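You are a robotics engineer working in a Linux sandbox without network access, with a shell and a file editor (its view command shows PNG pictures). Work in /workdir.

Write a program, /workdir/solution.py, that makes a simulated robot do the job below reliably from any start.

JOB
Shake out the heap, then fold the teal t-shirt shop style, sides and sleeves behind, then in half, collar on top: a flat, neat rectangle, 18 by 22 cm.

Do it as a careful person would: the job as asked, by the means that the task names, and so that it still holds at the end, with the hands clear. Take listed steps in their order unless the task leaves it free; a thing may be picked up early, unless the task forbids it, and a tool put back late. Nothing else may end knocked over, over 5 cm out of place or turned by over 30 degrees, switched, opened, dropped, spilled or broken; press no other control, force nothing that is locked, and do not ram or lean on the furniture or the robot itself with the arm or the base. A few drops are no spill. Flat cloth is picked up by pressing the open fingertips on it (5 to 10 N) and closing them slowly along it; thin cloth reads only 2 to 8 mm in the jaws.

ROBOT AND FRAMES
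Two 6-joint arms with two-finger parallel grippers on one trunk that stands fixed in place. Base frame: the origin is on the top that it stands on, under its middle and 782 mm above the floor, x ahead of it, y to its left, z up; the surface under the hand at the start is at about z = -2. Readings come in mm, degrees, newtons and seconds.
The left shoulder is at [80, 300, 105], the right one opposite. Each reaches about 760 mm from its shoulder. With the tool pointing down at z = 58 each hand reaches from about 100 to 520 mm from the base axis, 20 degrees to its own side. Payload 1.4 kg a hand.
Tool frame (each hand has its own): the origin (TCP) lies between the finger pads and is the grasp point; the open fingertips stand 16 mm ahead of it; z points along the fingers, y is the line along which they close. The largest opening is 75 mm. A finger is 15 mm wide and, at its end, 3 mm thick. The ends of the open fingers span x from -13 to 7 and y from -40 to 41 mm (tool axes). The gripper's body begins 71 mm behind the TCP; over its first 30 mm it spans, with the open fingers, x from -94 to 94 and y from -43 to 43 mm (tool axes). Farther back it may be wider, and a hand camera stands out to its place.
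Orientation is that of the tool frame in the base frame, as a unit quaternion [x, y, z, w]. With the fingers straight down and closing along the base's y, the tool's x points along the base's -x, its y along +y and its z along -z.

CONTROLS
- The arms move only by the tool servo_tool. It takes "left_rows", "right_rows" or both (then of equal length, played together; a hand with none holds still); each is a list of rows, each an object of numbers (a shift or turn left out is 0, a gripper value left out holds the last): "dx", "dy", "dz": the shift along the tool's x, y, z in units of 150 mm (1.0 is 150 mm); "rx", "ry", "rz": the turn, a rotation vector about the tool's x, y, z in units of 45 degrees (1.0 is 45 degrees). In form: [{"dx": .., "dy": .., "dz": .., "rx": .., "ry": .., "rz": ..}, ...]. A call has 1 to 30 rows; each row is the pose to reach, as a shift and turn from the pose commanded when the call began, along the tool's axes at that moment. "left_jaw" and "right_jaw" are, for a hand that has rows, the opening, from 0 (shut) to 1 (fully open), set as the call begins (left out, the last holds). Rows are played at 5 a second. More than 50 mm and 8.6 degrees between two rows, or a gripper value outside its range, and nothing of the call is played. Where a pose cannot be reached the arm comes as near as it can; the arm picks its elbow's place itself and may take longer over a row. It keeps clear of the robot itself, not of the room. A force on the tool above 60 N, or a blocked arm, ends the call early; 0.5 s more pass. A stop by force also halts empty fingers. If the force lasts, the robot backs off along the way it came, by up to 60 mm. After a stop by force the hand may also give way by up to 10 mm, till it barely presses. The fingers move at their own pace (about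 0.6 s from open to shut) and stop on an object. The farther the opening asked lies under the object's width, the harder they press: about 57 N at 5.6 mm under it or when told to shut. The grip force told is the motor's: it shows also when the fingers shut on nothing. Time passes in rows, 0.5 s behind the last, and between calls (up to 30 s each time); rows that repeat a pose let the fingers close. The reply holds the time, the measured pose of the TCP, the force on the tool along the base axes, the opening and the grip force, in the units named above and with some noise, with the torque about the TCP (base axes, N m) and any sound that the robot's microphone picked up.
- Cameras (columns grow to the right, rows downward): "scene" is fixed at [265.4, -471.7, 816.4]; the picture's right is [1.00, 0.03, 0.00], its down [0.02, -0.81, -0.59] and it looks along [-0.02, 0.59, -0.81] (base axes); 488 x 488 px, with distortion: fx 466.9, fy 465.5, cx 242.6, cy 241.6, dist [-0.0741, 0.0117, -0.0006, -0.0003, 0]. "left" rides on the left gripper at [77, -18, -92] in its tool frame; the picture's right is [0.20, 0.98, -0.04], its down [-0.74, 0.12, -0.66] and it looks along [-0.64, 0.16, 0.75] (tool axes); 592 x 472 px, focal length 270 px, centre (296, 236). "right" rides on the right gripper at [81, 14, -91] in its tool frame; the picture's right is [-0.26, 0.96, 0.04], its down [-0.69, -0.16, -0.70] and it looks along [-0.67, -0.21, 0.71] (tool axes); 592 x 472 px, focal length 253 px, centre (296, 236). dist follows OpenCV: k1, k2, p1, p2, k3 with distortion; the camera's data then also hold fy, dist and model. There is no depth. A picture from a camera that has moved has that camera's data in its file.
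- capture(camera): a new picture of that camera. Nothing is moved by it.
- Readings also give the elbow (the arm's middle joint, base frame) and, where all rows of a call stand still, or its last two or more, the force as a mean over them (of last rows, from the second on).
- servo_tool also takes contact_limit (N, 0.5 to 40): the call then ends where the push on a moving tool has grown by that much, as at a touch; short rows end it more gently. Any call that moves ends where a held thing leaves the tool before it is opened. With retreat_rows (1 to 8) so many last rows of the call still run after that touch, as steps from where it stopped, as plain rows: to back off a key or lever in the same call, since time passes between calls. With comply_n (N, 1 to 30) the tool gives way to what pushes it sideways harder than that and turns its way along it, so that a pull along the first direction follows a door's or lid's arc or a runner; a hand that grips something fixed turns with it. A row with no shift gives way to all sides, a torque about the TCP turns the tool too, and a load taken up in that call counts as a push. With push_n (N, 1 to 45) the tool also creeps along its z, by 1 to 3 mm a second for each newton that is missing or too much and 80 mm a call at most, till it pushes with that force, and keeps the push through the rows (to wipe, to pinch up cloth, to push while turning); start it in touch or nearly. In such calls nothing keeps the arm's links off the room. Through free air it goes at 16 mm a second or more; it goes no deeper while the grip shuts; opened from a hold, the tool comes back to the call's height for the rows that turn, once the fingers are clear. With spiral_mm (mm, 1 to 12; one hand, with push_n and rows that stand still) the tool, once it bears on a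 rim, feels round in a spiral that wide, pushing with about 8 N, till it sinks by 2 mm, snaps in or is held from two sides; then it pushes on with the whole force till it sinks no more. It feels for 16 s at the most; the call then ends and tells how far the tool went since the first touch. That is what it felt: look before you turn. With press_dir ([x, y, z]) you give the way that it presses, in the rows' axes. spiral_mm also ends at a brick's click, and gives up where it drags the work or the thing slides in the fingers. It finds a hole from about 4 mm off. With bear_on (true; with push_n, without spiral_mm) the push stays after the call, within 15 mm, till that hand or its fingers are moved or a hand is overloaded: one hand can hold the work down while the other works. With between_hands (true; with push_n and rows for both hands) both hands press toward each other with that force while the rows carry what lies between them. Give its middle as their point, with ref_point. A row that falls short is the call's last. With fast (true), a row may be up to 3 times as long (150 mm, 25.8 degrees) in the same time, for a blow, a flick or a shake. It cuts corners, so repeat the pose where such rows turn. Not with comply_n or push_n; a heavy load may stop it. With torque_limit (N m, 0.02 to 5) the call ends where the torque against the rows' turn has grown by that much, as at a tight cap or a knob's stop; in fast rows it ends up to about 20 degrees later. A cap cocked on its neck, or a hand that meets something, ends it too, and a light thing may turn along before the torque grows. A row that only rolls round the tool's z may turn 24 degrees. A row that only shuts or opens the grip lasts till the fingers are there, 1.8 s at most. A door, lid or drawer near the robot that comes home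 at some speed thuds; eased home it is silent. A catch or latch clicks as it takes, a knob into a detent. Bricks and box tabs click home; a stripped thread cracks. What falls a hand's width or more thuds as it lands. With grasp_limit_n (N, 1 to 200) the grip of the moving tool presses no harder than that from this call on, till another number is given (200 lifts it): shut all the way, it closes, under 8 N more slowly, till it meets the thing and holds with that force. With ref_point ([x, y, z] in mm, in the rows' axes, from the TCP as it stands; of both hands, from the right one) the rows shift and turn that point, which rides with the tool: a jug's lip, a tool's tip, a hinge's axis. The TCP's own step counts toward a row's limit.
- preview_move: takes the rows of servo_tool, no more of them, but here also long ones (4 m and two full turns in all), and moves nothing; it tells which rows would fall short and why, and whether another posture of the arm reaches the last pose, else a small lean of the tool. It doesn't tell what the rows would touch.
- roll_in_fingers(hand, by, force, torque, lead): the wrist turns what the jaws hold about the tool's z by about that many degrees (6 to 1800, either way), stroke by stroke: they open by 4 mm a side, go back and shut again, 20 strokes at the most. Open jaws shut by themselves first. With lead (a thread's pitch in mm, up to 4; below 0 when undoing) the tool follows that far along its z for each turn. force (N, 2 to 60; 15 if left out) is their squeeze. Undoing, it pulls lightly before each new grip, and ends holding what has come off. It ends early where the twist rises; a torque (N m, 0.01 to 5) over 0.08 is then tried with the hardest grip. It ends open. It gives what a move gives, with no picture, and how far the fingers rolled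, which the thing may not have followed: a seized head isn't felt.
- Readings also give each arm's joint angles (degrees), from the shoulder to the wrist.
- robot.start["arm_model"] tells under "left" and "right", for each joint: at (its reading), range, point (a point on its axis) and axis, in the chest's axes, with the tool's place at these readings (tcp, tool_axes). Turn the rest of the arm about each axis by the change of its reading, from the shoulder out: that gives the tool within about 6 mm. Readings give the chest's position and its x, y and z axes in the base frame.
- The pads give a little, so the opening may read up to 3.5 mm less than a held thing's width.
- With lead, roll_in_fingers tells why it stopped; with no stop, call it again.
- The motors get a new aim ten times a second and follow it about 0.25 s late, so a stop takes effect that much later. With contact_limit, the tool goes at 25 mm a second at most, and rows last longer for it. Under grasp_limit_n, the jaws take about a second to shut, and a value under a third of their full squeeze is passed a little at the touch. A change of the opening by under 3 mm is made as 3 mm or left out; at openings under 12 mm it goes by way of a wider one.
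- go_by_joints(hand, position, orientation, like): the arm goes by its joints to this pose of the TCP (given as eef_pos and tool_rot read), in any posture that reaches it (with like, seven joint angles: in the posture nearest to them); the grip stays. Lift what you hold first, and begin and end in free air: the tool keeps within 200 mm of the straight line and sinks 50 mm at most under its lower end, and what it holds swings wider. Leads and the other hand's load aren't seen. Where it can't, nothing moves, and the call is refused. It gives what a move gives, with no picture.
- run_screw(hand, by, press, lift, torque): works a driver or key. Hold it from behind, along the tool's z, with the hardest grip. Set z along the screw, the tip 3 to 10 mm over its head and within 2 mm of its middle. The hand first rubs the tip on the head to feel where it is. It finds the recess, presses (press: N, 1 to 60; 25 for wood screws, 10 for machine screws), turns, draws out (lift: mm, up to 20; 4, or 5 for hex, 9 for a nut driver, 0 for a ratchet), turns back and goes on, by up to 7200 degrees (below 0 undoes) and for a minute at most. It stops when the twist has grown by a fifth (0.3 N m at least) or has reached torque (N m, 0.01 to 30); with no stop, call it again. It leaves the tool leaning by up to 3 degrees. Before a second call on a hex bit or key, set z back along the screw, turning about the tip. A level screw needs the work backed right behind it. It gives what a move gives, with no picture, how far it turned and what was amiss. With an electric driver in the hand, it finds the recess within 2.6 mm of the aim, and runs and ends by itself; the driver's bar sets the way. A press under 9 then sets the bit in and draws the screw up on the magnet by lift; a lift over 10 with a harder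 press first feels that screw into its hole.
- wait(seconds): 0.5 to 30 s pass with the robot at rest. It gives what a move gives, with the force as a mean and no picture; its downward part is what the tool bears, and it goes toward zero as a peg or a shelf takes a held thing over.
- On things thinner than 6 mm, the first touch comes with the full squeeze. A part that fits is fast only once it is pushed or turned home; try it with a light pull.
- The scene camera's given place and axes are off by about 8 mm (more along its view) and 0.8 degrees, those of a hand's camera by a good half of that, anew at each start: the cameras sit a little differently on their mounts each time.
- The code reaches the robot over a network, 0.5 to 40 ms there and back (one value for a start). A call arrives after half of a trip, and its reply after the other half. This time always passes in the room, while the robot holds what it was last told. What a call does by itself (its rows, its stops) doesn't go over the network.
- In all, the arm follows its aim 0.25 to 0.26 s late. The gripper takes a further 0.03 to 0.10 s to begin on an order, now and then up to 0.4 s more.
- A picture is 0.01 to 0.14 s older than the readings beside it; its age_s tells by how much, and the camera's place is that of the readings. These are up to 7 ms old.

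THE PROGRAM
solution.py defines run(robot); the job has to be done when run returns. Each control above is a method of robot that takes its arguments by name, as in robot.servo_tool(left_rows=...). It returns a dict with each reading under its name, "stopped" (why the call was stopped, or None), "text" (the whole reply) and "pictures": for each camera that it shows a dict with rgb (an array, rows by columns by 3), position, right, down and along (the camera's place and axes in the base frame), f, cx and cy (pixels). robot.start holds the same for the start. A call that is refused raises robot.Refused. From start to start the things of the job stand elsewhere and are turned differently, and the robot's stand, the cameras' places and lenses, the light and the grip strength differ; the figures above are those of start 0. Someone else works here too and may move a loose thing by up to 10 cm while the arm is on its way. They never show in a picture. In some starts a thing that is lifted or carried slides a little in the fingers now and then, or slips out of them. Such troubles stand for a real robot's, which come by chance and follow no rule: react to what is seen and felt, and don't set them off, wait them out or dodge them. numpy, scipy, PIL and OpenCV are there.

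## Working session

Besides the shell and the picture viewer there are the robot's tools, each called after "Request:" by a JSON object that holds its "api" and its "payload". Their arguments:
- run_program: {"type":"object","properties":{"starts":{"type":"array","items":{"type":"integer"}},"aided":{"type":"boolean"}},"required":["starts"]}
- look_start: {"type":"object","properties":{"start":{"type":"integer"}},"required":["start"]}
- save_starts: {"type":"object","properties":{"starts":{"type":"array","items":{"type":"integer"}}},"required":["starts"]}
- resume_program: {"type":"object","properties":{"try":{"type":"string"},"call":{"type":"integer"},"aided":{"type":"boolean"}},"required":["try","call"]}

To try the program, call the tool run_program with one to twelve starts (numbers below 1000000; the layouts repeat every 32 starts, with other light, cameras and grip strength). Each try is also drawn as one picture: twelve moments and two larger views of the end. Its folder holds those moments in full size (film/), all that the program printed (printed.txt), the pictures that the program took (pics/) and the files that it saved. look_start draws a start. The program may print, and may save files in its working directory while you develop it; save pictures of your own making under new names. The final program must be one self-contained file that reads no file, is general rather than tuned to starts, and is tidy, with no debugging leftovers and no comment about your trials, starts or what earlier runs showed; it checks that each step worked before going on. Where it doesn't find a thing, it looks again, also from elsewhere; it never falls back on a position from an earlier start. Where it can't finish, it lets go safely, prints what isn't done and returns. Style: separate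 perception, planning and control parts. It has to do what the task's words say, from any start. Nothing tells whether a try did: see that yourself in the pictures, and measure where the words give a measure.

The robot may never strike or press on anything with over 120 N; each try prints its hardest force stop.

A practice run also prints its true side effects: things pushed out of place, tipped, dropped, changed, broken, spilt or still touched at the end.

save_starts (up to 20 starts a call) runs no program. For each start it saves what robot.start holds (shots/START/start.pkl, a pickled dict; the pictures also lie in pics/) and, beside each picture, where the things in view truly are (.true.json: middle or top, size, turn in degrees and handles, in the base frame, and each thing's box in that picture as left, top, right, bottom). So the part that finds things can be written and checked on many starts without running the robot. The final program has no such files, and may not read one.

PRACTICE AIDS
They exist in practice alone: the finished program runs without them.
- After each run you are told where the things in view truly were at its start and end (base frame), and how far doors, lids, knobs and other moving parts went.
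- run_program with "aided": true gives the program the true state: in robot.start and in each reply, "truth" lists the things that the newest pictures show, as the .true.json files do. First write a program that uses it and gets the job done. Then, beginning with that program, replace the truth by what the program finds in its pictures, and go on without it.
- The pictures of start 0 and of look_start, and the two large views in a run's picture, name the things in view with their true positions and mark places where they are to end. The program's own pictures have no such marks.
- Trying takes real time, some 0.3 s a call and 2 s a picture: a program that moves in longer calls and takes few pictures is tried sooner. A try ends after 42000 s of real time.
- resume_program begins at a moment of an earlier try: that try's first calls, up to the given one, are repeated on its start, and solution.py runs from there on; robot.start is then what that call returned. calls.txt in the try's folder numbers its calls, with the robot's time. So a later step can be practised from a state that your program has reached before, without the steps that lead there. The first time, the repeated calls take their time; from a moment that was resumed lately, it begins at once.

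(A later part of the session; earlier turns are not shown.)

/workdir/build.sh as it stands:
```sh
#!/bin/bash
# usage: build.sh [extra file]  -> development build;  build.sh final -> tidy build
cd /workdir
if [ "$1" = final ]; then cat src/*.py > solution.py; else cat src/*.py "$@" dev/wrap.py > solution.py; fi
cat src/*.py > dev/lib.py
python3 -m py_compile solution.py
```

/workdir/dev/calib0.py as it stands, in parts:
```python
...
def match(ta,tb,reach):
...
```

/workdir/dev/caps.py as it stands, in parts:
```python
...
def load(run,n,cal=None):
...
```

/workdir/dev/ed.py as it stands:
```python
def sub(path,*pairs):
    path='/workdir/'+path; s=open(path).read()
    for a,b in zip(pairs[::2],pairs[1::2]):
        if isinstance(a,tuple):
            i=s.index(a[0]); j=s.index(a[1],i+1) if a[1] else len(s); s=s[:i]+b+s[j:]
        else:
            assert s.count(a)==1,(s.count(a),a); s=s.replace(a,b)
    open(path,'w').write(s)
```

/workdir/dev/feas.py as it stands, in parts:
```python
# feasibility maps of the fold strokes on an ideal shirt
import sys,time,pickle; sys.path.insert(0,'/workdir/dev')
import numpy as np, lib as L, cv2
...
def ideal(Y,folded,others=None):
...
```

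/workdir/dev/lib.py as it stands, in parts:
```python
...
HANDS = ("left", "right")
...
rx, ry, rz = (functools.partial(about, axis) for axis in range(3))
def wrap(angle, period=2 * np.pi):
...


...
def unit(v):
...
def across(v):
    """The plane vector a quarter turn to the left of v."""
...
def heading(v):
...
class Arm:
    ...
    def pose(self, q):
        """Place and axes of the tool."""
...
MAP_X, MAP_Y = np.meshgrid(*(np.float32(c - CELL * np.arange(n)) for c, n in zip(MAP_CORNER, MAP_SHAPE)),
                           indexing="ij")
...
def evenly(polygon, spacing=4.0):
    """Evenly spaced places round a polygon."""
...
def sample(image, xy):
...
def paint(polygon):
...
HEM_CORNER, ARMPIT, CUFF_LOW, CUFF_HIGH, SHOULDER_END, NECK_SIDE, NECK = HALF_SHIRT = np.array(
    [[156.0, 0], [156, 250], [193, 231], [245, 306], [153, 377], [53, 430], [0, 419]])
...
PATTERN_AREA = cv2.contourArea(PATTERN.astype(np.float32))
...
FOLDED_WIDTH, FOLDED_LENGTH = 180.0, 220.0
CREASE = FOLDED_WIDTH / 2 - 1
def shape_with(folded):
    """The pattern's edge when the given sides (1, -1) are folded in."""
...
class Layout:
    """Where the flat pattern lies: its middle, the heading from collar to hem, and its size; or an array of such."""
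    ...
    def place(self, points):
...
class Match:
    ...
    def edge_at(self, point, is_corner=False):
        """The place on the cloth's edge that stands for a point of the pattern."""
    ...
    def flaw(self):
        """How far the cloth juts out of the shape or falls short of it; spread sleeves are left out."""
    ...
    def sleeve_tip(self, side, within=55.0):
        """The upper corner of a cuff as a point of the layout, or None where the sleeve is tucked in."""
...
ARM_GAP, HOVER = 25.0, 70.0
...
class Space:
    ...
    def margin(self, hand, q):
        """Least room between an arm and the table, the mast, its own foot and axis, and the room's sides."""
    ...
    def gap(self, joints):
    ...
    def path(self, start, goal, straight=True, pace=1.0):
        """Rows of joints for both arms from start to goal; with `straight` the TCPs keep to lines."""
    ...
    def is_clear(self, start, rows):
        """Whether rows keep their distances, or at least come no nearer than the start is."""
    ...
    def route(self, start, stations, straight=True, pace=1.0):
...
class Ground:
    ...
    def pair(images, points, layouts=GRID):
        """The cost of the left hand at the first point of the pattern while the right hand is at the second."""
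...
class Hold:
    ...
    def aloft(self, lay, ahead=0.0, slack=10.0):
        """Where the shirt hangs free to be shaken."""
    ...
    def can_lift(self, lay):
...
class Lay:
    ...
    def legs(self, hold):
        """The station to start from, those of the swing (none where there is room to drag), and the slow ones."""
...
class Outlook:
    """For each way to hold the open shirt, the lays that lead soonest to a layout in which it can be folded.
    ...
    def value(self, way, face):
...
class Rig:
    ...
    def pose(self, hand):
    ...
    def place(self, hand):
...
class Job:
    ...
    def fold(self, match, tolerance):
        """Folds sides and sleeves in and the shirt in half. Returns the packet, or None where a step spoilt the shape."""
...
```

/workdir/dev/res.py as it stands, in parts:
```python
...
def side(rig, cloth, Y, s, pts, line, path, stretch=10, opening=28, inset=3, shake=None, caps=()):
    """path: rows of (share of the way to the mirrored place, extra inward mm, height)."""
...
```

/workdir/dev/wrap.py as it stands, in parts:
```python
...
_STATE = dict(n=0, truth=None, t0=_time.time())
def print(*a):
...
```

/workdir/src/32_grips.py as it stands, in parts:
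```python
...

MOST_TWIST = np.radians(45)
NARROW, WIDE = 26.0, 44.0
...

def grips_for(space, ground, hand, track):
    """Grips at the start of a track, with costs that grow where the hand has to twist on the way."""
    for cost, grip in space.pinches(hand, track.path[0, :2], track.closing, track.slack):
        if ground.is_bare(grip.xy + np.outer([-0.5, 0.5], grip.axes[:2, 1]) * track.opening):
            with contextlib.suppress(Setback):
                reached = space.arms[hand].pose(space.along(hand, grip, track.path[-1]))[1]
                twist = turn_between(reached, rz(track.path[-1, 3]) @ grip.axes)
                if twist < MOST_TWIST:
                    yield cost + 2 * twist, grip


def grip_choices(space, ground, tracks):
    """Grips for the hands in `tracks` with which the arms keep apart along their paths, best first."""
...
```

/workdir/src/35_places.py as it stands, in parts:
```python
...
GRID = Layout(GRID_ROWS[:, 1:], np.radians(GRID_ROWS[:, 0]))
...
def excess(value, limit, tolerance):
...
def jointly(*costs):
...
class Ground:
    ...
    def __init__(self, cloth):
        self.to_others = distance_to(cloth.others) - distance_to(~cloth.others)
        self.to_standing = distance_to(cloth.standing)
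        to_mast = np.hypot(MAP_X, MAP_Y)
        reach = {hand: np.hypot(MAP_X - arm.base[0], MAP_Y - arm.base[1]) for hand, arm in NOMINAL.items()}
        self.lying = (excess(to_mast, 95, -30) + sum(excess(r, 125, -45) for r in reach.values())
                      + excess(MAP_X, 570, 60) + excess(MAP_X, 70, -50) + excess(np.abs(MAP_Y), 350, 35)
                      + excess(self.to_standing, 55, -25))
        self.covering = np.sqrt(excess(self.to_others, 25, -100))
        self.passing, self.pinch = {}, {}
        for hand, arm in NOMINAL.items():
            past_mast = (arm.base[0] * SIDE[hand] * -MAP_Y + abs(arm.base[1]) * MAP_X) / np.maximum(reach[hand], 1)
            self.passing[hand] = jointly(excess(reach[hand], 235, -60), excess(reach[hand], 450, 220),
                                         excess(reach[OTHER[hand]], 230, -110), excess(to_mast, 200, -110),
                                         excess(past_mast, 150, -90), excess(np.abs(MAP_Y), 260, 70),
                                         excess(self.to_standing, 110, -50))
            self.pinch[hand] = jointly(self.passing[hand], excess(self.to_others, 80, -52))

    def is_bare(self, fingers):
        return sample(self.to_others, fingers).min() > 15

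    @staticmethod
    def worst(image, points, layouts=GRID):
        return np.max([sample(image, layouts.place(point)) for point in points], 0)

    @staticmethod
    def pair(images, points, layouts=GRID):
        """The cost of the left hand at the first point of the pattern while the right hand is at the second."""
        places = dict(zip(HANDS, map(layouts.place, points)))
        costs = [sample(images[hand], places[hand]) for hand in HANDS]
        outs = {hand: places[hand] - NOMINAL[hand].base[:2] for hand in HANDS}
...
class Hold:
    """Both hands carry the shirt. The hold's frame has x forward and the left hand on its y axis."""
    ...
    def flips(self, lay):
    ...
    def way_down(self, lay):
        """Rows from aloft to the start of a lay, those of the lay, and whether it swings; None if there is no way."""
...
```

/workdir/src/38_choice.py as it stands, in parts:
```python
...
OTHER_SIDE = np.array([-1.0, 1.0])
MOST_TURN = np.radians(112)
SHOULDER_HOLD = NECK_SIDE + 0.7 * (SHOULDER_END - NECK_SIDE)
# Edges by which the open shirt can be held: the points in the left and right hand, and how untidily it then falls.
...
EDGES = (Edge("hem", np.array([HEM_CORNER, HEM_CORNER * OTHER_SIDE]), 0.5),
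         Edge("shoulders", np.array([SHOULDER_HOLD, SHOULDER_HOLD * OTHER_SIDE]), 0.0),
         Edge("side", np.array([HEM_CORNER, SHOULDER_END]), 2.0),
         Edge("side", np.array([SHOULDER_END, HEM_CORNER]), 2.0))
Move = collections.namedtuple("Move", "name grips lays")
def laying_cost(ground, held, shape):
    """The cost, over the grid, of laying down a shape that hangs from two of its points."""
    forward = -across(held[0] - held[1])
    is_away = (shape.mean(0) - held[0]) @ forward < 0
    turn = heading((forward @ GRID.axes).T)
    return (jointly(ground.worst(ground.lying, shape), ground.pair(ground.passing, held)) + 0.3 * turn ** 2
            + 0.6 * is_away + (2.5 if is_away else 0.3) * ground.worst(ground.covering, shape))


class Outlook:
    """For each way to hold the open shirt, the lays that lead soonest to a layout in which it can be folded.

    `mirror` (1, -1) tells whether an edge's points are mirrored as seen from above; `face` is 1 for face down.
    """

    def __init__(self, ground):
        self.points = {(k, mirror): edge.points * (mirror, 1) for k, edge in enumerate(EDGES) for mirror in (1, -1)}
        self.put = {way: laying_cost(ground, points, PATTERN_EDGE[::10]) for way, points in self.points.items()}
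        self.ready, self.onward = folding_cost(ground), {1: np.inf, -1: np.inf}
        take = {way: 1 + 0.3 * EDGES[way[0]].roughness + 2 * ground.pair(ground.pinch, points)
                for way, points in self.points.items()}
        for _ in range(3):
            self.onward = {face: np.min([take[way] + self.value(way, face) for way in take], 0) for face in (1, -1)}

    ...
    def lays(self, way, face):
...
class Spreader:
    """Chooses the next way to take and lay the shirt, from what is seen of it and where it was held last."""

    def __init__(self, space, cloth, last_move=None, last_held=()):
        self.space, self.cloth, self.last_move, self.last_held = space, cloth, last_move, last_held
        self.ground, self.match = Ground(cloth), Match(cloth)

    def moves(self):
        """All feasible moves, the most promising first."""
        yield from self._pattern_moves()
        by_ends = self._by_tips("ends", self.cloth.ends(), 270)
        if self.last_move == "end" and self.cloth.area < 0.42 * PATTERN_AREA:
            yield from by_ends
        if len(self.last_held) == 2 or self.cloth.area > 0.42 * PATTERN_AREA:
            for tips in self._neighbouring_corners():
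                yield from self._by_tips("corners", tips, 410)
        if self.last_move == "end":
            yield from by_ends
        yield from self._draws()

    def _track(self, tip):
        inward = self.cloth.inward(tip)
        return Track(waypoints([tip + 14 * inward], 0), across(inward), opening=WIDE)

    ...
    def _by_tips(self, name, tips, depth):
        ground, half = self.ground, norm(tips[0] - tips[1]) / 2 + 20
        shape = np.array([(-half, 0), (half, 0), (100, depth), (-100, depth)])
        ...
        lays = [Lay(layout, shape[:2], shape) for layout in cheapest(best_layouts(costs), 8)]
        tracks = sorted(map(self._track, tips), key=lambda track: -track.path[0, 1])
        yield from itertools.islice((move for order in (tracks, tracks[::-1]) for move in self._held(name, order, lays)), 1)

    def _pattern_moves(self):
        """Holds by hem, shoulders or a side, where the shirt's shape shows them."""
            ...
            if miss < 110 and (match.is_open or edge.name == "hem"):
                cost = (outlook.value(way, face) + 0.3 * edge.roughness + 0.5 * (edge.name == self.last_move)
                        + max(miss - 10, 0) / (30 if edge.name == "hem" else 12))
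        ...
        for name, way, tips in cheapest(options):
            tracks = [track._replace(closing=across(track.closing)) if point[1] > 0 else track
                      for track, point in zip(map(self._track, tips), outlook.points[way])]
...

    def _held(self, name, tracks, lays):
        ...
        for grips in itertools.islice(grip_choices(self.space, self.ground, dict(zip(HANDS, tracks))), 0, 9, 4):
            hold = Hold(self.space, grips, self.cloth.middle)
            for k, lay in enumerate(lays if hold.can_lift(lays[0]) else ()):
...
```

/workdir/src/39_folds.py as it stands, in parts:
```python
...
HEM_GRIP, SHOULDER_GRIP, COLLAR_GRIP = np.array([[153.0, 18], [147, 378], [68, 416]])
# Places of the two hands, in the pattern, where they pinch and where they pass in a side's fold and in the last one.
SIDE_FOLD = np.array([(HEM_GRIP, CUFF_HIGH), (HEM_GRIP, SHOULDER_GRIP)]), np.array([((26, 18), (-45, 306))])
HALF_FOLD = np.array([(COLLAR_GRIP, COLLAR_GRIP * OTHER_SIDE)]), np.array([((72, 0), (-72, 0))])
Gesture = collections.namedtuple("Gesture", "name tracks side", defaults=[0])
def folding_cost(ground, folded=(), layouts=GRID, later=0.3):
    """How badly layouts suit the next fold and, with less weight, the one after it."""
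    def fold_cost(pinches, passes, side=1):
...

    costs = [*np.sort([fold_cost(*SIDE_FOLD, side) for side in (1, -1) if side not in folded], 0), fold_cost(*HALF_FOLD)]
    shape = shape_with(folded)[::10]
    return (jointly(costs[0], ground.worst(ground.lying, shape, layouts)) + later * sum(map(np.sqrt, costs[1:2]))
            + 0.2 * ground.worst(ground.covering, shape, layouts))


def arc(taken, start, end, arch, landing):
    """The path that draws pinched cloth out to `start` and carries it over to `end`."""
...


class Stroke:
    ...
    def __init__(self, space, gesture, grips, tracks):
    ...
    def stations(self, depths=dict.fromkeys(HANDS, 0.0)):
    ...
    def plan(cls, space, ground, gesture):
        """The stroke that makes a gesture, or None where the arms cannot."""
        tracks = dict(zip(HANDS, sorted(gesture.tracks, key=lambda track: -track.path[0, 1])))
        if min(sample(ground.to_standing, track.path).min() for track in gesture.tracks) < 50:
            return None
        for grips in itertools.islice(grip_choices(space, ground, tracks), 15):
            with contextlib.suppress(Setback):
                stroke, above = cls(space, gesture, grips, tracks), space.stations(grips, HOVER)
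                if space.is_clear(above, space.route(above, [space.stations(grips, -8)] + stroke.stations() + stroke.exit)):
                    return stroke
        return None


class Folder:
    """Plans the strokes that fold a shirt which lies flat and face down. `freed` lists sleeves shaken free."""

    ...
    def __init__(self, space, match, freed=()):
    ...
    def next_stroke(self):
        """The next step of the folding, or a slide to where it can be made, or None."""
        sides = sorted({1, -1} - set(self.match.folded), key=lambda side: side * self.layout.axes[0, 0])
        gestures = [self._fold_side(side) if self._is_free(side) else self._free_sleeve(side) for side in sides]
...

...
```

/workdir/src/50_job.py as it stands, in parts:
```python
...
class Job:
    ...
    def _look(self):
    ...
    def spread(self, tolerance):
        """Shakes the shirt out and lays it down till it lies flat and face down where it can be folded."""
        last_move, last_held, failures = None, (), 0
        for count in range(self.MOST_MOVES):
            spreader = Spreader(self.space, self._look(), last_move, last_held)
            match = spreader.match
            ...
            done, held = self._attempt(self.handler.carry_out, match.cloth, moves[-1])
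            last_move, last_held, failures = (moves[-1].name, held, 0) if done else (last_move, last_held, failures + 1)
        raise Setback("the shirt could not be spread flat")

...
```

```bash
cd /workdir; python3 - <<'EOF'
import sys; sys.path.insert(0,'/workdir/dev')
from ed import sub
sub('src/35_places.py','excess(reach[hand], 450, 220),','excess(reach[hand], 450, 230),','excess(to_mast, 200, -110)','excess(to_mast, 200, -100)','excess(past_mast, 150, -90)','excess(past_mast, 150, -80)',
'jointly(self.passing[hand], excess(self.to_others, 80, -52))','jointly(self.passing[hand], excess(reach[hand], 480, 150), excess(self.to_others, 80, -52))')
sub('src/39_folds.py',('        tracks = dict(zip(HANDS, sorted(gesture','class Folder'),
'''        if min(sample(ground.to_standing, track.path).min() for track in gesture.tracks) < 50:
            return None
        for tracks in assignments(gesture.tracks):
            for grips in itertools.islice(grip_choices(space, ground, tracks), 15):
                with contextlib.suppress(Setback):
                    stroke, above = cls(space, gesture, grips, tracks), space.stations(grips, HOVER)
                    if space.is_clear(above, space.route(above, [space.stations(grips, -8)] + stroke.stations() + stroke.exit)):
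                        return stroke
        return None


''')
sub('src/32_grips.py','def grips_for(','''def is_uncrossed(tracks):
    return abs(wrap(heading(tracks["left"].path[0] - tracks["right"].path[0]) - np.pi / 2)) < MOST_TURN


def assignments(tracks):
    """The ways to give two tracks to the hands, the more natural one first."""
    tracks = sorted(tracks, key=lambda track: -track.path[0, 1])
    return filter(is_uncrossed, (dict(zip(HANDS, order)) for order in (tracks, tracks[::-1])))


def grips_for(''','MOST_TWIST = np.radians(45)','MOST_TURN, MOST_TWIST = np.radians(112), np.radians(45)')
sub('src/38_choice.py','MOST_TURN = np.radians(112)\n','',
('        tracks = sorted(map(self._track','    def _pattern_moves'),'''        moves = (move for tracks in assignments(map(self._track, tips)) for move in self._held(name, tracks, lays))
        yield from itertools.islice(moves, 1)

''',
('            tracks = [track._replace','            hold = Hold('),
'''            tracks = {hand: track._replace(closing=across(track.closing)) if point[1] > 0 else track
                      for hand, track, point in zip(HANDS, map(self._track, tips), outlook.points[way])}
            if is_uncrossed(tracks):
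                yield from self._held(name, tracks, outlook.lays(way, face))

    def _held(self, name, tracks, lays):
        """The move, if there is one, that takes the shirt with both hands and makes one of the lays."""
        for grips in itertools.islice(grip_choices(self.space, self.ground, tracks), 0, 9, 4):
''')
EOF
./build.sh final; cd dev; cat > simplan.py <<'EOF'
# the planners on an ideal shirt, for all layouts
from feas import *
LAY=pickle.load(open('/workdir/dev/layouts.pkl','rb'))
def world(i,Y,folded,up=False):
    nap=L.paint(np.array(LAY[i]['green napkin']['corners'])[:,:2]); bowl=np.zeros_like(nap)
    for n,t in LAY[i].items():
        if 'bowl' in n: bowl=np.hypot(L.MAP_X-t['centre'][0],L.MAP_Y-t['centre'][1])<35
    M=ideal(Y,folded,nap|bowl); M.cloth.standing=bowl; M.cloth.print_area=2000*up; return M
f=lambda Y:'(%.0f,%.0f,%.0f)'%(*Y.middle,np.degrees(L.wrap(Y.hemward)))
def one(i):
    rng=np.random.default_rng(i+int(sys.argv[1])); up=bool(rng.integers(2)); Y=L.Layout((380,70),np.radians(rng.choice([200,200,20,110,290]))); out='%d %s%s'%(i,'U' if up else 'D',f(Y)); last='corners'; t=time.time()
    noisy=lambda Y,s:L.Layout(Y.middle+rng.normal(0,s,2),Y.hemward+rng.normal(0,s/200))
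    for k in range(7):
        P=L.Spreader(S,world(i,Y,(),up).cloth,last,[np.zeros(2)]*2)
        if not up and k and L.folding_cost(P.ground,(),P.match.layout)<4 and L.Folder(S,P.match).next_stroke(): break
        m=next(P.moves()); out+=' '+m.name[:4]
        if m.name not in('hem','shoulders','side'): return out+' FAIL'
        lay=m.lays[0]; hold=L.Hold(S,m.grips,P.cloth.middle); up^=bool(hold.flips(lay)); Y=noisy(lay.layout,10); last=m.name
        out+=('>' if lay.sense>0 else '<')+('~' if hold.way_down(lay)[2] else '')+('U' if up else 'D')+f(lay.layout)
    else: return out+' FAIL'
    folded=(); freed=[]
    for k in range(12):
        F=L.Folder(S,world(i,Y,folded),freed); F._is_free=lambda s:s in freed; st=F.next_stroke()
        if not st: return out+' STUCK'+f(Y)
        out+=' '+st.name[:2]+{0:'',1:'+',-1:'-'}[st.side]
        if st.name=='halve': break
        if st.name=='free': freed.append(st.side); Y=noisy(L.Layout(Y.middle+15*st.side*Y.axes[0],Y.hemward),4)
        if st.name=='fold': folded+=(st.side,); Y=noisy(Y,3)
        if st.name=='slide':
            p=st.paths['left']; Y=L.Layout(p[-1,:2]+L.rz(p[-1,3])[:2,:2]@(Y.middle-p[0,:2]),Y.hemward+p[-1,3]); out+=f(Y); Y=noisy(Y,5)
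    return out+' %.0fs'%(time.time()-t)
if __name__=='__main__':
    with Pool(2) as p:
        for o in p.imap(one,[int(a) for a in sys.argv[2:]] or range(32)): print(o,flush=True)
EOF
OMP_NUM_THREADS=1 timeout 570 python3 simplan.py 0 0 1 2 3 4 5 6 7 9 10 17 25
```

```text
0 U(380,70,110) hem>D(320,90,-60) fr- fr+ fo- fo+ STUCK(318,92,-62)
1 D(380,70,20) shou<D(330,70,30) fr+ fr- fo- sl(380,0,45) fo+ ha 7s
2 U(380,70,-160) shou<D(330,90,45) fr+ fr- fo- sl(390,20,55) fo+ ha 6s
3 U(380,70,-160) shou<D(330,50,55) fr- fr+ fo+ fo- sl(300,-10,60) ha 6s
4 U(380,70,-70) shou>~D(320,-10,175) fr+ fo+ fr- fo- sl(330,50,-155) ha 14s
5 U(380,70,-70) shou>~D(350,160,165) sl(350,150,165) fr+ fo+ sl(360,-0,-170) fr- fo- sl(350,10,-170) ha 16s
6 D(380,70,20) shou<D(340,10,35) fr+ fo+ sl(300,120,25) fr- fo- sl(320,80,20) ha 7s
7 U(380,70,110) hem>~D(290,60,-100) fr+ fo+ sl(370,-50,-130) fr- fo- STUCK(353,-40,-131)
9 D(380,70,-70) shou<D(350,40,-75) fr- fo- fr+ fo+ sl(360,80,-45) ha 6s
10 U(380,70,-70) shou<U(360,20,15) hem<D(380,30,-155) fr- fo- fr+ sl(270,50,-125) fo+ STUCK(273,38,-126)
17 U(380,70,-70) shou>~D(350,120,-165) fr+ sl(360,40,-155) fr- fo- sl(310,140,-155) fo+ sl(340,10,175) sl(350,20,170) sl(340,10,175) sl(350,20,170) ha 31s
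25 U(380,70,-160) hem>~D(320,110,-30) fr- fo- sl(290,60,-40) fr+ fo+ sl(300,-0,-55) ha 9s
```

```bash
cd /workdir; python3 - <<'EOF'
import sys; sys.path.insert(0,'/workdir/dev')
from ed import sub
sub('src/35_places.py','''    @staticmethod
    def worst(''','''    def covered(self, points, layouts=GRID):
        """A measure of how much of a shape lies on other things."""
        return np.mean([np.maximum(25 - sample(self.to_others, layouts.place(point)), 0) for point in points], 0) / 12

    @staticmethod
    def worst(''','''        self.covering = np.sqrt(excess(self.to_others, 25, -100))
''','')
sub('src/38_choice.py','ground.worst(ground.covering, shape)','ground.covered(shape)')
sub('src/39_folds.py','+ 0.2 * ground.worst(ground.covering, shape, layouts))','+ 0.2 * ground.covered(shape, layouts) + excess(np.abs(slant - 42), 12, 25))',
'''    shape = shape_with(folded)[::10]
''','''    shape, slant = shape_with(folded)[::10], np.degrees(np.abs(wrap(layouts.hemward)))
''','np.array([(HEM_GRIP, CUFF_HIGH), (HEM_GRIP, SHOULDER_GRIP)])','np.array([(HEM_GRIP + (15, 0), CUFF_HIGH), (HEM_GRIP, SHOULDER_GRIP)])',
'with less weight, the one after it."""','with less weight, the one after it. The shirt is best laid aslant."""')
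EOF
./build.sh final; cd dev; OMP_NUM_THREADS=1 timeout 570 python3 simplan.py 0
```

```text
0 U(380,70,110) hem>D(320,90,-60) fr- fr+ fo- fo+ STUCK(318,92,-62)
1 D(380,70,20) shou<D(340,0,30) fr+ fo+ fr- fo- ha 4s
2 U(380,70,-160) shou<D(330,90,45) fr+ fr- fo- sl(390,20,55) fo+ ha 5s
3 U(380,70,-160) shou<D(330,50,55) fr- fr+ fo+ fo- sl(300,-0,55) ha 6s
4 U(380,70,-70) shou<~U(330,-90,-80) shou<D(310,50,55) fr- fo- sl(380,10,50) fr+ fo+ ha 11s
5 U(380,70,-70) side<D(360,-10,-70) fr- fo- sl(310,30,-55) fr+ fo+ ha 5s
6 D(380,70,20) shou<D(340,10,35) fr+ fo+ sl(290,130,30) fr- fo- sl(300,0,55) ha 7s
7 U(380,70,110) hem>~D(320,110,-30) fr- fo- sl(280,60,-40) fr+ fo+ sl(300,10,-60) sl(300,0,-55) sl(300,0,-55) ha 10s
8 U(380,70,-160) shou<D(330,70,35) fr+ fr- fo- fo+ sl(320,-30,55) ha 6s
9 D(380,70,-70) shou<D(330,-20,-60) fr- fo- fr+ fo+ ha 4s
10 U(380,70,-70) side<D(360,-10,-70) fr- fo- sl(300,30,-55) fr+ fo+ ha 6s
11 D(380,70,-160) side<D(360,-10,-70) fr- fo- sl(310,70,-55) fr+ fo+ sl(300,10,-60) ha 7s
12 U(380,70,-160) shou<D(330,-10,-60) fr- fo- fr+ fo+ ha 4s
13 U(380,70,-70) shou<~U(330,-90,-80) shou<D(330,50,55) fr+ fo+ fr- fo- ha 9s
14 D(380,70,-70) shou<D(320,80,45) fr+ fr- fo- sl(380,-0,45) fo+ ha 6s
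15 U(380,70,110) shou<D(330,20,-55) fr- fo- fr+ fo+ ha 4s
16 U(380,70,20) shou<~U(350,100,70) shou<D(340,80,-35) fr- fo- sl(220,-30,-65) fr+ fo+ sl(300,0,-55) ha 11s
17 U(380,70,-70) shou<~U(350,-90,-70) shou<D(330,10,-55) fr- fr+ fo+ sl(340,170,-30) fo- sl(370,90,-45) ha 11s
18 U(380,70,-160) shou<D(340,0,30) fr+ fo+ fr- fo- ha 4s
19 U(380,70,20) side<D(360,10,70) fr+ fo+ fr- sl(280,20,60) fo- sl(300,0,55) ha 6s
20 U(380,70,-160) shou<D(320,-10,-55) fr- fo- fr+ fo+ ha 4s
21 D(380,70,110) shou<~U(330,-90,-75) shou<D(330,10,-55) fr- fo- fr+ fo+ ha 8s
22 U(380,70,-160) shou<D(330,70,30) fr+ fr- fo- sl(370,0,45) fo+ ha 6s
23 D(380,70,110) side<D(360,10,70) fr+ fo+ fr- sl(280,20,60) fo- sl(300,0,55) ha 7s
24 D(380,70,-160) side<D(360,-10,-70) fr- fo- sl(300,40,-55) fr+ fo+ ha 5s
25 U(380,70,-160) hem>~D(320,110,-30) fr- fo- sl(290,50,-40) fr+ fo+ sl(300,0,-55) ha 7s
26 U(380,70,20) shou<~U(340,100,70) shou<D(330,-10,-55) fr- fo- fr+ fo+ ha 8s
27 D(380,70,110) shou<~U(330,-90,-75) shou<D(330,40,-55) fr- fo- fr+ fo+ ha 8s
28 U(380,70,-70) shou<~U(340,-90,-70) shou<D(320,80,45) fr+ fr- fo+ fo- sl(300,-0,55) ha 10s
29 U(380,70,-160) shou<D(320,60,30) fr+ fr- fo- sl(370,-10,45) fo+ ha 7s
30 D(380,70,-160) shou<~U(350,120,75) shou<D(340,0,-60) fr- fr+ fo- fo+ ha 9s
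31 U(380,70,-70) shou<~U(330,-90,-80) shou<D(340,10,-45) fr- fo- fr+ fo+ ha 8s
```

```bash
cd /workdir; python3 - <<'EOF'
import sys; sys.path.insert(0,'/workdir/dev')
from ed import sub
sub('src/39_folds.py',('HALF_FOLD = ','def arc('),'''HALF_FOLD = np.array([((80, 450), (-80, 450))]), np.array([((72, 50), (-72, 50))])
PACKET_EDGE = evenly(np.array([(-CREASE, 0), (CREASE, 0), (CREASE, FOLDED_LENGTH), (-CREASE, FOLDED_LENGTH)]), 60)
Gesture = collections.namedtuple("Gesture", "name tracks side", defaults=[0])


def reach_cost(ground, layouts, fold, side=1):
    """How hard it is for the hands to get to the places of a fold."""
    stages = [(images, points * (side, 1)) for images, places in zip((ground.pinch, ground.passing), fold) for points in places]
    return np.min([np.max([ground.pair(images, points[::order], layouts) for images, points in stages], 0)
                   for order in (1, -1)], 0)


def folding_cost(ground, folded=(), layouts=GRID, later=0.3):
    """How badly layouts suit the next fold and, with less weight, the one after it. The shirt is best laid aslant."""
    sides = np.sort([reach_cost(ground, layouts, SIDE_FOLD, side) for side in (1, -1) if side not in folded], 0)
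    costs = [*sides, reach_cost(ground, layouts, HALF_FOLD), 0.0]
    shape, slant = shape_with(folded)[::10], np.degrees(np.abs(wrap(layouts.hemward)))
    return (jointly(costs[0], ground.worst(ground.lying, shape, layouts)) + later * np.sqrt(costs[1])
            + 0.2 * ground.covered(shape, layouts) + 0.5 * ground.covered(PACKET_EDGE, layouts)
            + excess(np.abs(slant - 42), 12, 25))


''',
'''key=lambda side: side * self.layout.axes[0, 0])''','''
                       key=lambda side: reach_cost(self.ground, self.layout, SIDE_FOLD, side) - (side in self.freed))''')
EOF
sed -i 's/folded), $/folded),/' src/39_folds.py; ./build.sh final; cd dev; OMP_NUM_THREADS=1 timeout 570 python3 simplan.py 0
```

```text
0 U(380,70,110) hem>D(310,100,-60) fr+ fo+ sl(360,90,-55) fr- fo- STUCK(342,76,-59)
1 D(380,70,20) shou<D(340,0,30) fr+ fo+ fr- fo- ha 4s
2 U(380,70,-160) shou<D(330,90,45) fr- fo- fr+ sl(380,10,50) fo+ ha 5s
3 U(380,70,-160) shou<D(330,50,55) fr- fo- fr+ fo+ sl(330,20,55) ha 6s
4 U(380,70,-70) shou<~U(330,-90,-80) shou<D(310,50,55) fr- fo- sl(390,20,55) fr+ fo+ ha 11s
5 U(380,70,-70) side<D(360,-10,-70) fr- fo- sl(280,40,-55) fr+ fo+ ha 6s
6 D(380,70,20) shou<D(290,60,35) fr+ fo+ fr- fo- sl(320,40,55) ha 6s
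7 U(380,70,110) hem>~D(320,110,-30) fr- fo- sl(280,60,-40) fr+ fo+ STUCK(284,72,-41)
8 U(380,70,-160) shou<D(330,70,35) fr- fo- fr+ fo+ sl(340,0,55) ha 5s
9 D(380,70,-70) shou<~D(330,100,50) fr- fo- fr+ fo+ ha 5s
10 U(380,70,-70) side<D(360,-10,-70) fr- fo- sl(270,50,-55) fr+ fo+ STUCK(279,45,-57)
11 D(380,70,-160) side<D(360,-10,-70) fr- fo- sl(300,70,-55) fr+ fo+ sl(300,-50,-60) sl(380,100,-40) ha 15s
12 U(380,70,-160) shou<~D(340,100,60) fr- fo- fr+ fo+ ha 4s
13 U(380,70,-70) shou<~U(330,-90,-80) shou<D(330,50,55) fr- fo- fr+ fo+ ha 9s
14 D(380,70,-70) shou<D(320,80,45) fr- fo- fr+ sl(370,0,45) fo+ ha 6s
15 U(380,70,110) shou<D(340,0,30) fr+ fo+ fr- sl(310,140,35) fo- sl(330,20,55) ha 7s
16 U(380,70,20) shou<~U(350,100,70) shou<D(340,80,-35) fr- fo- sl(220,-30,-65) fr+ fo+ sl(310,-40,-60) ha 12s
17 U(380,70,-70) shou<~U(350,-90,-70) shou<D(340,-10,25) fr+ fo+ fr- fo- sl(360,-10,45) ha 10s
18 U(380,70,-160) shou<D(340,0,30) fr+ fo+ fr- fo- ha 4s
19 U(380,70,20) side<D(360,10,70) fr+ fo+ fr- sl(300,50,60) fo- ha 5s
20 U(380,70,-160) shou<D(340,-10,25) fr+ fo+ fr- sl(290,130,25) fo- sl(330,20,55) ha 8s
21 D(380,70,110) shou<~U(330,-90,-75) shou<D(340,-10,25) fr+ fo+ fr- fo- ha 7s
22 U(380,70,-160) shou<D(330,70,30) fr- fo- fr+ sl(370,10,45) fo+ ha 5s
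23 D(380,70,110) side<D(360,10,70) fr+ fo+ fr- sl(290,50,60) fo- ha 5s
24 D(380,70,-160) side<D(360,-10,-70) fr- fo- sl(270,50,-55) fr+ fo+ sl(390,90,-40) ha 6s
25 U(380,70,-160) hem>~D(320,110,-30) fr- fo- sl(290,50,-40) fr+ fo+ sl(300,-50,-60) sl(310,-50,-50) sl(300,-60,-60) sl(310,-50,-50) sl(310,-50,-50) ha 26s
26 U(380,70,20) shou<~U(340,100,70) shou<D(350,-20,25) fr+ fo+ sl(300,130,40) fr- fo- sl(330,20,55) ha 11s
27 D(380,70,110) shou<~U(330,-90,-75) shou<D(320,60,25) fr- fo- fr+ sl(360,-0,35) fo+ ha 8s
28 U(380,70,-70) shou<~U(340,-90,-70) shou<D(320,80,45) fr- fo- fr+ sl(380,10,50) fo+ ha 9s
29 U(380,70,-160) shou<D(320,60,30) fr- fo- fr+ sl(370,-10,45) fo+ ha 6s
30 D(380,70,-160) shou<~U(350,120,75) shou<D(340,-10,25) fr+ fo+ fr- fo- ha 8s
31 U(380,70,-70) shou<~U(330,-90,-80) shou<D(340,0,45) fr+ fo+ fr- sl(300,130,35) fo- sl(330,20,55) ha 11s
```

```bash
cd /workdir; python3 - <<'EOF'
import sys; sys.path.insert(0,'/workdir/dev')
from ed import sub
sub('src/39_folds.py','np.degrees(np.abs(wrap(layouts.hemward)))','np.degrees(wrap(layouts.hemward)) * ground.roomy_side',
'''the one after it. The shirt is best laid aslant."""''','''the one after it.

    Both hands can get at either side of a shirt that lies aslant, so its hem should point toward the roomy side.
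    """''')
sub('src/35_places.py','''        to_mast = np.hypot(MAP_X, MAP_Y)
''','''        to_mast = np.hypot(MAP_X, MAP_Y)
        self.roomy_side = 1 if np.sum(MAP_Y[cloth.others]) <= 0 else -1
''')
sub('src/38_choice.py','SHOULDER_END]), 2.0)','SHOULDER_END]), 4.0)','HEM_CORNER]), 2.0)','HEM_CORNER]), 4.0)','1 + 0.3 * EDGES','1 + 0.15 * EDGES','0.3 * edge.roughness','0.15 * edge.roughness')
EOF
cat > dev/logjob.py <<'EOF'


# ---------------- logging of the job ----------------
_fy = lambda Y: '(%.0f,%.0f,%.0f)' % (*Y.middle, np.degrees(wrap(Y.hemward)))
def _patch(cls, name):
    def deco(f):
        old = getattr(cls, name); setattr(cls, name, lambda self, *a, **k: f(old, self, *a, **k))
    return deco
def _fg(grips, over=None):
    return ' '.join('%s(%.0f,%.0f f%.0f l%.0f)' % (h[0], *g.xy, np.degrees(wrap(heading(g.axes[:, 1]) - np.pi / 2)), np.degrees(np.arcsin(-g.axes[2, 0]))) for h, g in grips.items())
def _fm(M): return 'a%.2f c%.2f f%.0f %s%s %s' % (M.cloth.area / PATTERN_AREA, M.cover, M.flaw(), ('U' if M.face_up else 'D') if M.is_open else 'n', _fy(M.layout), ''.join('+' if s > 0 else '-' for s in M.folded))
@_patch(Spreader, '__init__')
def _(old, self, *a): old(self, *a); print('LOOK', _STATE['n'], _fm(self.match))
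@_patch(Folder, '__init__')
def _(old, self, *a):
    old(self, *a)
    if len(a) > 2: print('MATCH', _STATE['n'], _fm(self.match), 'k%.3f' % self.layout.scale, [self.match.sleeve_tip(s) for s in (1, -1)])
@_patch(Packet, '__init__')
def _(old, self, *a): old(self, *a); print('NOTE packet %.0fx%.0f fill %.2f front %d' % (self.width, self.length, self.fill, self.front_shows))
@_patch(Handler, 'carry_out')
def _(old, self, cloth, m):
    print('PLAN', m.name[:4] + (('>' if m.lays[0].sense > 0 else '<') + _fy(m.lays[0].layout) if m.lays else ''), _fg(m.grips)); _STATE['stroke'] = False; return old(self, cloth, m)
@_patch(Handler, 'stroke')
def _(old, self, cloth, s):
    print('PLAN', s.name.upper() + {0: '', 1: '+', -1: '-'}[s.side], _fg(s.grips), *[p[-1] for p in s.paths.values()]); _STATE['stroke'] = True; return old(self, cloth, s)
@_patch(Job, '_look')
def _(old, self):
    c = old(self)
    if _STATE.get('stroke'): print('LOOK', _STATE['n'], 'a%.2f' % (c.area / PATTERN_AREA)); _STATE['stroke'] = False
    return c
@_patch(Setback, '__init__')
def _(old, self, *a): Exception.__init__(self, *a)
@_patch(Handler, 'recover')
def _(old, self):
    import sys; e = sys.exc_info()[1]
    if e: print('SETBACK', e, '/'.join(f.name for f in _tb.extract_tb(e.__traceback__)[1:] if f.name not in ('_', '<lambda>')))
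    return old(self)
EOF
sed -i '/@_patch(Setback/,+1d' dev/logjob.py
cat > dev/sum.sh <<'EOF'
#!/bin/bash
cd /workdir/runs; for d in $(ls -d $1* | sort -V); do echo -n "${d#*start}:"; grep -E "^(LOOK|MATCH|PLAN|SETBACK|Trace|NOTE|The )|  !" $d/log.txt | sed -e 's/  */ /g; s/; the commanded pose.*//; s/approached as far as the arm can//; s/SETBACK //' | awk -v V="$V" '/^LOOK/{if(NF>3){ if(substr($6,1,1)=="n") printf " #%s[%s]",$2,substr($3,3); else printf " #%s[%s %s]", $2,$5,V?$6:substr($6,1,1)} else printf " #%s",$2; next} /^MATCH/{printf "[%s%s]",$5,V?$6:""; next} /^PLAN/{p=$2; if(!V) sub(/\(.*,/,"(",p); printf " %s", p; next} {printf " |%s|", substr($0,1,100)}'; grep -E "^  #" $d/log.txt | tail -1 | awk '{printf " %s %s",$2,$3}'; echo; done
EOF
./build.sh dev/logjob.py; cd dev; OMP_NUM_THREADS=1 timeout 570 python3 simplan.py 0 0 5 7 10 11 16 19 23 24 25
```

```text
0 U(380,70,110) hem<~U(390,70,-150) hem<~U(390,70,-150) hem<~U(390,70,-150) shou<D(320,60,25) fr- fr+ fo- sl(360,-10,35) fo+ ha 22s
5 U(380,70,-70) side<D(360,-10,-70) shou<D(330,60,25) fr- fo- fr+ sl(370,-10,45) fo+ ha 9s
7 U(380,70,110) hem<U(390,40,-155) hem<U(390,40,-155) hem<U(390,40,-155) hem<U(390,40,-155) hem<U(390,40,-155) hem<U(390,40,-155) hem<U(390,40,-155) FAIL
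10 U(380,70,-70) side<D(360,-10,-70) shou<D(310,50,20) fr- fo- fr+ sl(370,-30,40) fo+ ha 10s
11 D(380,70,-160) side<D(360,-10,-70) shou<D(330,80,35) fr- fo- fr+ sl(380,10,50) fo+ ha 9s
16 U(380,70,20) shou<~U(350,100,70) shou<D(380,0,0) shou<D(330,90,45) fr- fo- fr+ fo+ ha 12s
19 U(380,70,20) side<D(360,10,70) fr+ fo+ fr- sl(300,50,60) fo- ha 5s
23 D(380,70,110) side<D(360,10,70) fr+ fo+ fr- sl(290,50,60) fo- ha 6s
24 D(380,70,-160) side<D(360,-10,-70) shou<D(310,50,25) fr- fo- fr+ sl(370,0,40) fo+ ha 9s
25 U(380,70,-160) hem<U(390,40,-155) hem<U(390,40,-155) hem<U(390,40,-155) shou<D(320,70,40) fr- fo- fr+ fo+ sl(330,20,55) ha 20s
```

```bash
cd /workdir; python3 - <<'EOF'
import sys; sys.path.insert(0,'/workdir/dev')
from ed import sub
sub('src/38_choice.py','2 * ground.pair(ground.pinch, points)','np.expm1(2.5 * np.minimum(ground.pair(ground.pinch, points), 3))',
'cloth, last_move=None, last_held=()):','cloth, history=(), last_held=()):','self.last_move, self.last_held = space, cloth, last_move, last_held','self.history, self.last_held = space, cloth, history, last_held',
'if self.last_move == "end" and self.cloth','if "end" in self.history[-1:] and self.cloth','if self.last_move == "end":','if "end" in self.history[-1:]:',
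'0.5 * (edge.name == self.last_move)','0.5 * self._repeats(edge.name)','''    def _track(self''','''    def _repeats(self, name):
        return len(list(itertools.takewhile(name.__eq__, reversed(self.history)))) ** 2

    def _track(self''','''from what is seen of it and where it was held last.''','''from what is seen of it and the moves made before.''')
sub('src/50_job.py','last_move, last_held, failures = None, (), 0','history, last_held, failures = [], (), 0','self._look(), last_move,','self._look(), history,',
'''            last_move, last_held, failures = (moves[-1].name, held, 0) if done else (last_move, last_held, failures + 1)
''','''            failures = 0 if done else failures + 1
            if done:
                history, last_held = history + [moves[-1].name], held
''')
sub('dev/simplan.py',"last='corners'","last=['corners']","last=m.name","last=last+[m.name]")
EOF
./build.sh dev/logjob.py; cd dev; OMP_NUM_THREADS=1 timeout 570 python3 simplan.py 0 0 7 25;  OMP_NUM_THREADS=1 timeout 570 python3 simplan.py 100 0 2 4 6 7 10 14 17 25;  OMP_NUM_THREADS=1 timeout 570 python3 simplan.py 200 0 2 4 6 7 10 14 17 25
```

```text
0 U(380,70,110) hem<~U(400,70,-150) hem<~U(400,70,-150) side<D(360,-10,-70) shou<D(320,60,25) fr- fr+ fo- sl(360,-10,35) fo+ ha 20s
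7 U(380,70,110) hem<~U(400,40,-155) hem<U(400,40,-155) hem<U(400,40,-155) side<U(330,-70,-70) shou<D(320,70,40) fr- fo- fr+ fo+ sl(330,20,55) ha 24s
25 U(380,70,-160) hem<U(400,40,-155) hem<U(400,40,-155) hem<U(400,40,-155) side<U(330,-70,-70) shou<~U(340,-90,-70) shou<~U(340,-90,-70) shou<D(320,70,40) FAIL
0 U(380,70,-70) shou<~U(340,-90,-70) shou<D(320,60,25) fr- fo- fr+ sl(370,10,45) fo+ ha 10s
2 D(380,70,-160) shou<~U(340,110,75) shou<D(380,0,0) side<D(360,10,70) fr+ fo+ fr- sl(280,30,55) fo- sl(330,20,55) ha 16s
4 U(380,70,-70) shou<~U(330,-90,-75) shou<D(310,50,55) fr- fo- fr+ fo+ ha 11s
6 U(380,70,-70) shou<~U(340,-90,-70) shou<D(290,60,35) fr+ fo+ fr- fo- sl(320,40,55) sl(330,50,50) ha 13s
7 D(380,70,110) side<D(360,0,65) fr+ fr- fo+ sl(260,10,55) fo- sl(330,20,55) ha 8s
10 U(380,70,-70) side<D(360,-10,-70) shou<D(310,50,20) fr- fo- fr+ sl(370,-10,35) fo+ ha 9s
14 D(380,70,110) side<D(360,10,70) fr+ fo+ fr- sl(280,40,55) fo- sl(330,20,55) ha 7s
17 D(380,70,-70) shou<D(340,-10,25) fr+ fo+ fr- sl(290,120,20) fo- sl(340,20,50) ha 7s
25 D(380,70,-70) shou<D(320,70,40) fr- fo- fr+ fo+ sl(330,20,55) ha 5s
0 D(380,70,110) side<~D(360,40,20) fr+ fr- sl(300,50,30) fo- sl(370,0,40) fo+ ha 9s
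2 D(380,70,-160) shou<~U(340,110,75) shou<D(330,90,45) fr- fo- fr+ sl(380,10,50) fo+ ha 9s
4 U(380,70,20) shou<~U(350,100,70) shou<D(310,50,55) fr- fo- fr+ fo+ ha 8s
6 U(380,70,-70) shou<~U(340,-90,-70) shou<D(290,60,35) fr- fo- fr+ fo+ sl(320,40,55) sl(310,40,60) sl(310,40,60) ha 15s
7 D(380,70,-160) side<D(360,-10,-70) shou<D(320,70,40) fr- fo- fr+ sl(380,20,50) fo+ ha 8s
10 D(380,70,110) shou<~U(330,-90,-75) shou<D(310,50,20) fr- fo- fr+ sl(370,-10,35) fo+ ha 9s
14 D(380,70,-160) side<D(360,-10,-70) shou<D(320,80,45) fr- fo- fr+ fo+ ha 8s
17 U(380,70,-70) shou>~D(340,130,95) shou<D(340,-10,25) fr+ fo+ fr- sl(290,120,20) fo- sl(340,20,50) ha 14s
25 U(380,70,110) hem<~U(400,40,-155) hem<U(400,40,-155) hem<U(400,40,-155) side<U(330,-70,-70) shou<D(320,70,40) fr- fo- fr+ sl(370,10,45) fo+ ha 23s
```

```bash
cd /workdir/dev; cat > t.py <<'EOF'
from simplan import *
import itertools
np.set_printoptions(precision=1,suppress=True)
for i,Y in ((7,L.Layout((400,40),np.radians(-155))),(0,L.Layout((400,70),np.radians(-150)))):
    P=L.Spreader(S,world(i,Y,(),True).cloth,['hem'],[np.zeros(2)]*2); O=L.Outlook(P.ground)
    for way,pts in O.points.items():
        print(way,Y.place(pts).ravel(),'pair %.2f value %.2f'%(P.ground.pair(P.ground.pinch,pts,Y),O.value(way,-1)))
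        if way[0]==1:
            tr={h:P._track(P.match.edge_at(p)) for h,p in zip(L.HANDS,pts)}; tr={h:t._replace(closing=L.across(t.closing)) for h,t in tr.items()}
            if not L.is_uncrossed(tr): continue
            print([len(list(L.grips_for(S,P.ground,h,t))) for h,t in tr.items()]); lays=O.lays(way,-1)
            for g in itertools.islice(L.grip_choices(S,P.ground,tr),0,40,4):
                H=L.Hold(S,g,P.cloth.middle); print([np.degrees([L.wrap(L.heading(x.axes[:,1])-np.pi/2),np.arcsin(-x.axes[2,0])]) for x in g.values()],H.can_lift(lays[0]),[bool(H.way_down(l)) for l in lays[:3]])
EOF
python3 t.py
```

```text
(0, 1) [ 271.1 -192.2  139.2   90.5] pair 6.60 value 6.40
(0, -1) [ 139.2   90.5  271.1 -192.2] pair 0.12 value 3.87
(1, 1) [613.2   3.7 509.3 226.7] pair 8.79 value 5.29
(1, -1) [509.3 226.7 613.2   3.7] pair 3.23 value 2.79
[86, 0]
(2, 1) [ 271.1 -192.2  611.5  -30.2] pair 5.87 value 6.04
(2, -1) [139.2  90.5 482.2 247.1] pair 2.28 value 4.40
(3, 1) [ 611.5  -30.2  271.1 -192.2] pair 5.85 value 4.37
(3, -1) [482.2 247.1 139.2  90.5] pair 0.19 value 6.38
(0, 1) [ 291.8 -172.6  135.8   97.6] pair 7.09 value 6.90
(0, -1) [ 135.8   97.6  291.8 -172.6] pair 0.15 value 3.95
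(1, 1) [615.6  52.4 492.6 265.5] pair 8.43 value 5.96
(1, -1) [492.6 265.5 615.6  52.4] pair 1.63 value 3.14
[72, 0]
(2, 1) [ 291.8 -172.6  616.8   18.5] pair 1.80 value 6.15
(2, -1) [135.8  97.6 463.8 283.5] pair 2.69 value 5.26
(3, 1) [ 616.8   18.5  291.8 -172.6] pair 1.08 value 4.72
(3, -1) [463.8 283.5 135.8  97.6] pair 0.25 value 6.63
```

```bash
cd /workdir/dev; cat > t.py <<'EOF'
from simplan import *
import itertools
np.set_printoptions(precision=0,suppress=True,linewidth=200)
def why(H,lay):
    try:
        start=H.aloft(lay); first,swing,rest=lay.legs(H); lead,rows=S.route(start,[first]),S.route(first,swing,pace=3); rows+=S.route(rows[-1] if rows else first,rest); R=lead+rows
        g=[S.gap(r) for r in R]; m={h:[S.margin(h,r[h]) for r in R] for h in L.HANDS}; P=lambda k:[S.arms[h].pose(R[k][h])[0] for h in L.HANDS]
        return 'swing' if swing else 'drag',len(lead),len(R),['gap %.0f @%d %s'%(min(g),np.argmin(g),P(np.argmin(g)))]*int(min(g)<25)+['%s %.0f @%d %s'%(h,min(v),np.argmin(v),P(np.argmin(v))) for h,v in m.items() if min(v)<-6]
    except L.Setback as e: return e
if __name__=='__main__':
  for i,Y in ((7,L.Layout((400,40),np.radians(-155))),(0,L.Layout((400,70),np.radians(-150)))):
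    P=L.Spreader(S,world(i,Y,(),True).cloth,['hem'],[np.zeros(2)]*2); O=L.Outlook(P.ground); way=(0,-1); pts=O.points[way]
    tr={h:P._track(P.match.edge_at(p)) for h,p in zip(L.HANDS,pts)}; g=next(L.grip_choices(S,P.ground,tr)); H=L.Hold(S,g,P.cloth.middle)
    print([np.degrees([L.wrap(L.heading(x.axes[:,1])-np.pi/2),np.arcsin(-x.axes[2,0])]) for x in g.values()])
    for l in O.lays(way,-1): print(f(l.layout),l.sense,l.end,'%.0f'%np.degrees(l.turn),why(H,l))
EOF
cp t.py whylay.py; python3 t.py
```

```text
[array([-21.,  10.]), array([72., 10.])]
(300,50,45) 1.0 [452. 202.] 45 ('drag', 14, 37, ['left -39 @20 [array([138., 106., 305.]), array([ 342., -118.,  304.])]'])
(290,60,40) 1.0 [455. 198.] 40 ('drag', 13, 42, ['left -58 @21 [array([106., 109., 342.]), array([ 291., -135.,  342.])]'])
(290,50,50) 1.0 [428. 215.] 50 there is no room to lay the shirt down
(300,70,35) 1.0 [476. 193.] 35 there is no room to lay the shirt down
(280,70,55) 1.0 [403. 246.] 55 there is no room to lay the shirt down
(340,100,30) 1.0 [526. 208.] 30 there is no room to lay the shirt down
(350,-90,95) -1.0 [331. 124.] -85 the arms would meet
(400,40,-155) -1.0 [205. -51.] 25 ('drag', 10, 31, [])
(400,-40,155) -1.0 [205.  51.] -25 ('drag', 9, 30, [])
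(350,130,25) 1.0 [545. 221.] 25 there is no room to lay the shirt down
[array([-13.,  10.]), array([76., 10.])]
(290,40,30) 1.0 [476. 148.] 30 there is no room to lay the shirt down
(290,50,35) 1.0 [466. 173.] 35 there is no room to lay the shirt down
(310,60,25) 1.0 [505. 151.] 25 there is no room to lay the shirt down
(330,80,20) 1.0 [532. 154.] 20 there is no room to lay the shirt down
(330,100,15) 1.0 [538. 156.] 15 there is no room to lay the shirt down
(280,50,40) 1.0 [445. 188.] 40 there is no room to lay the shirt down
(330,120,10) 1.0 [542. 157.] 10 there is no room to lay the shirt down
(400,70,-150) -1.0 [214. -37.] 30 ('swing', 5, 23, [])
(340,140,5) 1.0 [554. 159.] 5 there is no room to lay the shirt down
(400,40,-155) -1.0 [205. -51.] 25 ('drag', 10, 31, [])
```

```bash
cd /workdir; python3 - <<'EOF'
import sys; sys.path.insert(0,'/workdir/dev')
from ed import sub
sub('src/38_choice.py',('    forward = -across(held','class Outlook'),'''    forward = -across(unit(held[0] - held[1]))
    depth = max((shape - held[0]) @ forward, key=abs)
    is_away, turn = depth < 0, heading((forward @ GRID.axes).T)
    hands = [ground.pair(ground.passing, held + share * depth * forward) for share in (0, 0.88)]
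    return (jointly(ground.worst(ground.lying, shape), *hands) * 1.5 + 0.3 * turn ** 2
            + 0.6 * is_away + (2.5 if is_away else 0.3) * ground.covered(shape))


''')
sub('src/39_folds.py','((80, 450), (-80, 450))','((95, 465), (-95, 465))')
EOF
./build.sh dev/logjob.py; cd dev; OMP_NUM_THREADS=1 timeout 570 python3 simplan.py 0 0 7 25 2 8 12 20 22 29;  OMP_NUM_THREADS=1 timeout 570 python3 simplan.py 200 0 2 4 6 7 10 14 17 25
```

```text
0 U(380,70,110) hem>~D(340,30,20) fr+ fr- fo- sl(360,-10,30) fo+ ha 9s
7 U(380,70,110) hem>~D(340,40,30) fr+ sl(330,90,35) fr- fo- sl(380,20,50) fo+ ha 10s
25 U(380,70,-160) hem>~D(340,40,30) fr+ sl(330,90,35) fr- fo- sl(390,30,55) fo+ ha 11s
2 U(380,70,-160) shou<D(320,80,45) fr- fo- fr+ sl(380,10,50) fo+ ha 5s
8 U(380,70,-160) shou<D(340,0,30) fr+ fo+ fr- fo- ha 4s
12 U(380,70,-160) shou<D(350,-20,25) fr+ fo+ sl(320,120,55) fr- fo- ha 6s
20 U(380,70,-160) shou<D(350,0,20) fr+ sl(340,-20,20) fo+ sl(290,130,25) fr- fo- sl(350,20,50) ha 10s
22 U(380,70,-160) shou<D(330,70,30) fr- fo- fr+ sl(370,10,45) fo+ ha 6s
29 U(380,70,-160) shou<D(320,60,30) fr- fo- fr+ sl(370,-10,45) fo+ ha 6s
0 D(380,70,110) side<D(350,60,25) fr+ fr- fo- sl(370,0,40) fo+ ha 7s
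2 D(380,70,-160) side<D(350,-20,-70) shou<D(320,80,45) fr- fo- fr+ sl(380,10,50) fo+ ha 9s
4 U(380,70,20) shou<~U(330,80,70) shou<D(320,20,55) fr- fo- fr+ fo+ ha 7s
6 U(380,70,-70) shou<~U(330,-80,-70) shou<D(320,70,30) fr- fo- fr+ sl(370,10,45) fo+ ha 9s
7 D(380,70,-160) side<D(350,-20,-70) shou<D(320,70,40) fr- fo- fr+ sl(380,20,50) fo+ ha 9s
10 D(380,70,110) side<~D(360,60,25) fr+ fr- sl(290,50,25) fo- sl(370,-30,40) fo+ ha 10s
14 D(380,70,-160) side<D(350,-20,-70) shou<D(320,80,45) fr- fo- fr+ fo+ ha 8s
17 U(380,70,-70) side<D(350,-10,-70) shou<D(350,0,20) fr+ fo+ sl(290,110,20) fr- fo- sl(350,20,50) ha 11s
25 U(380,70,110) hem>~D(340,40,30) fr+ sl(320,80,40) fr- fo- fo+ ha 9s
```

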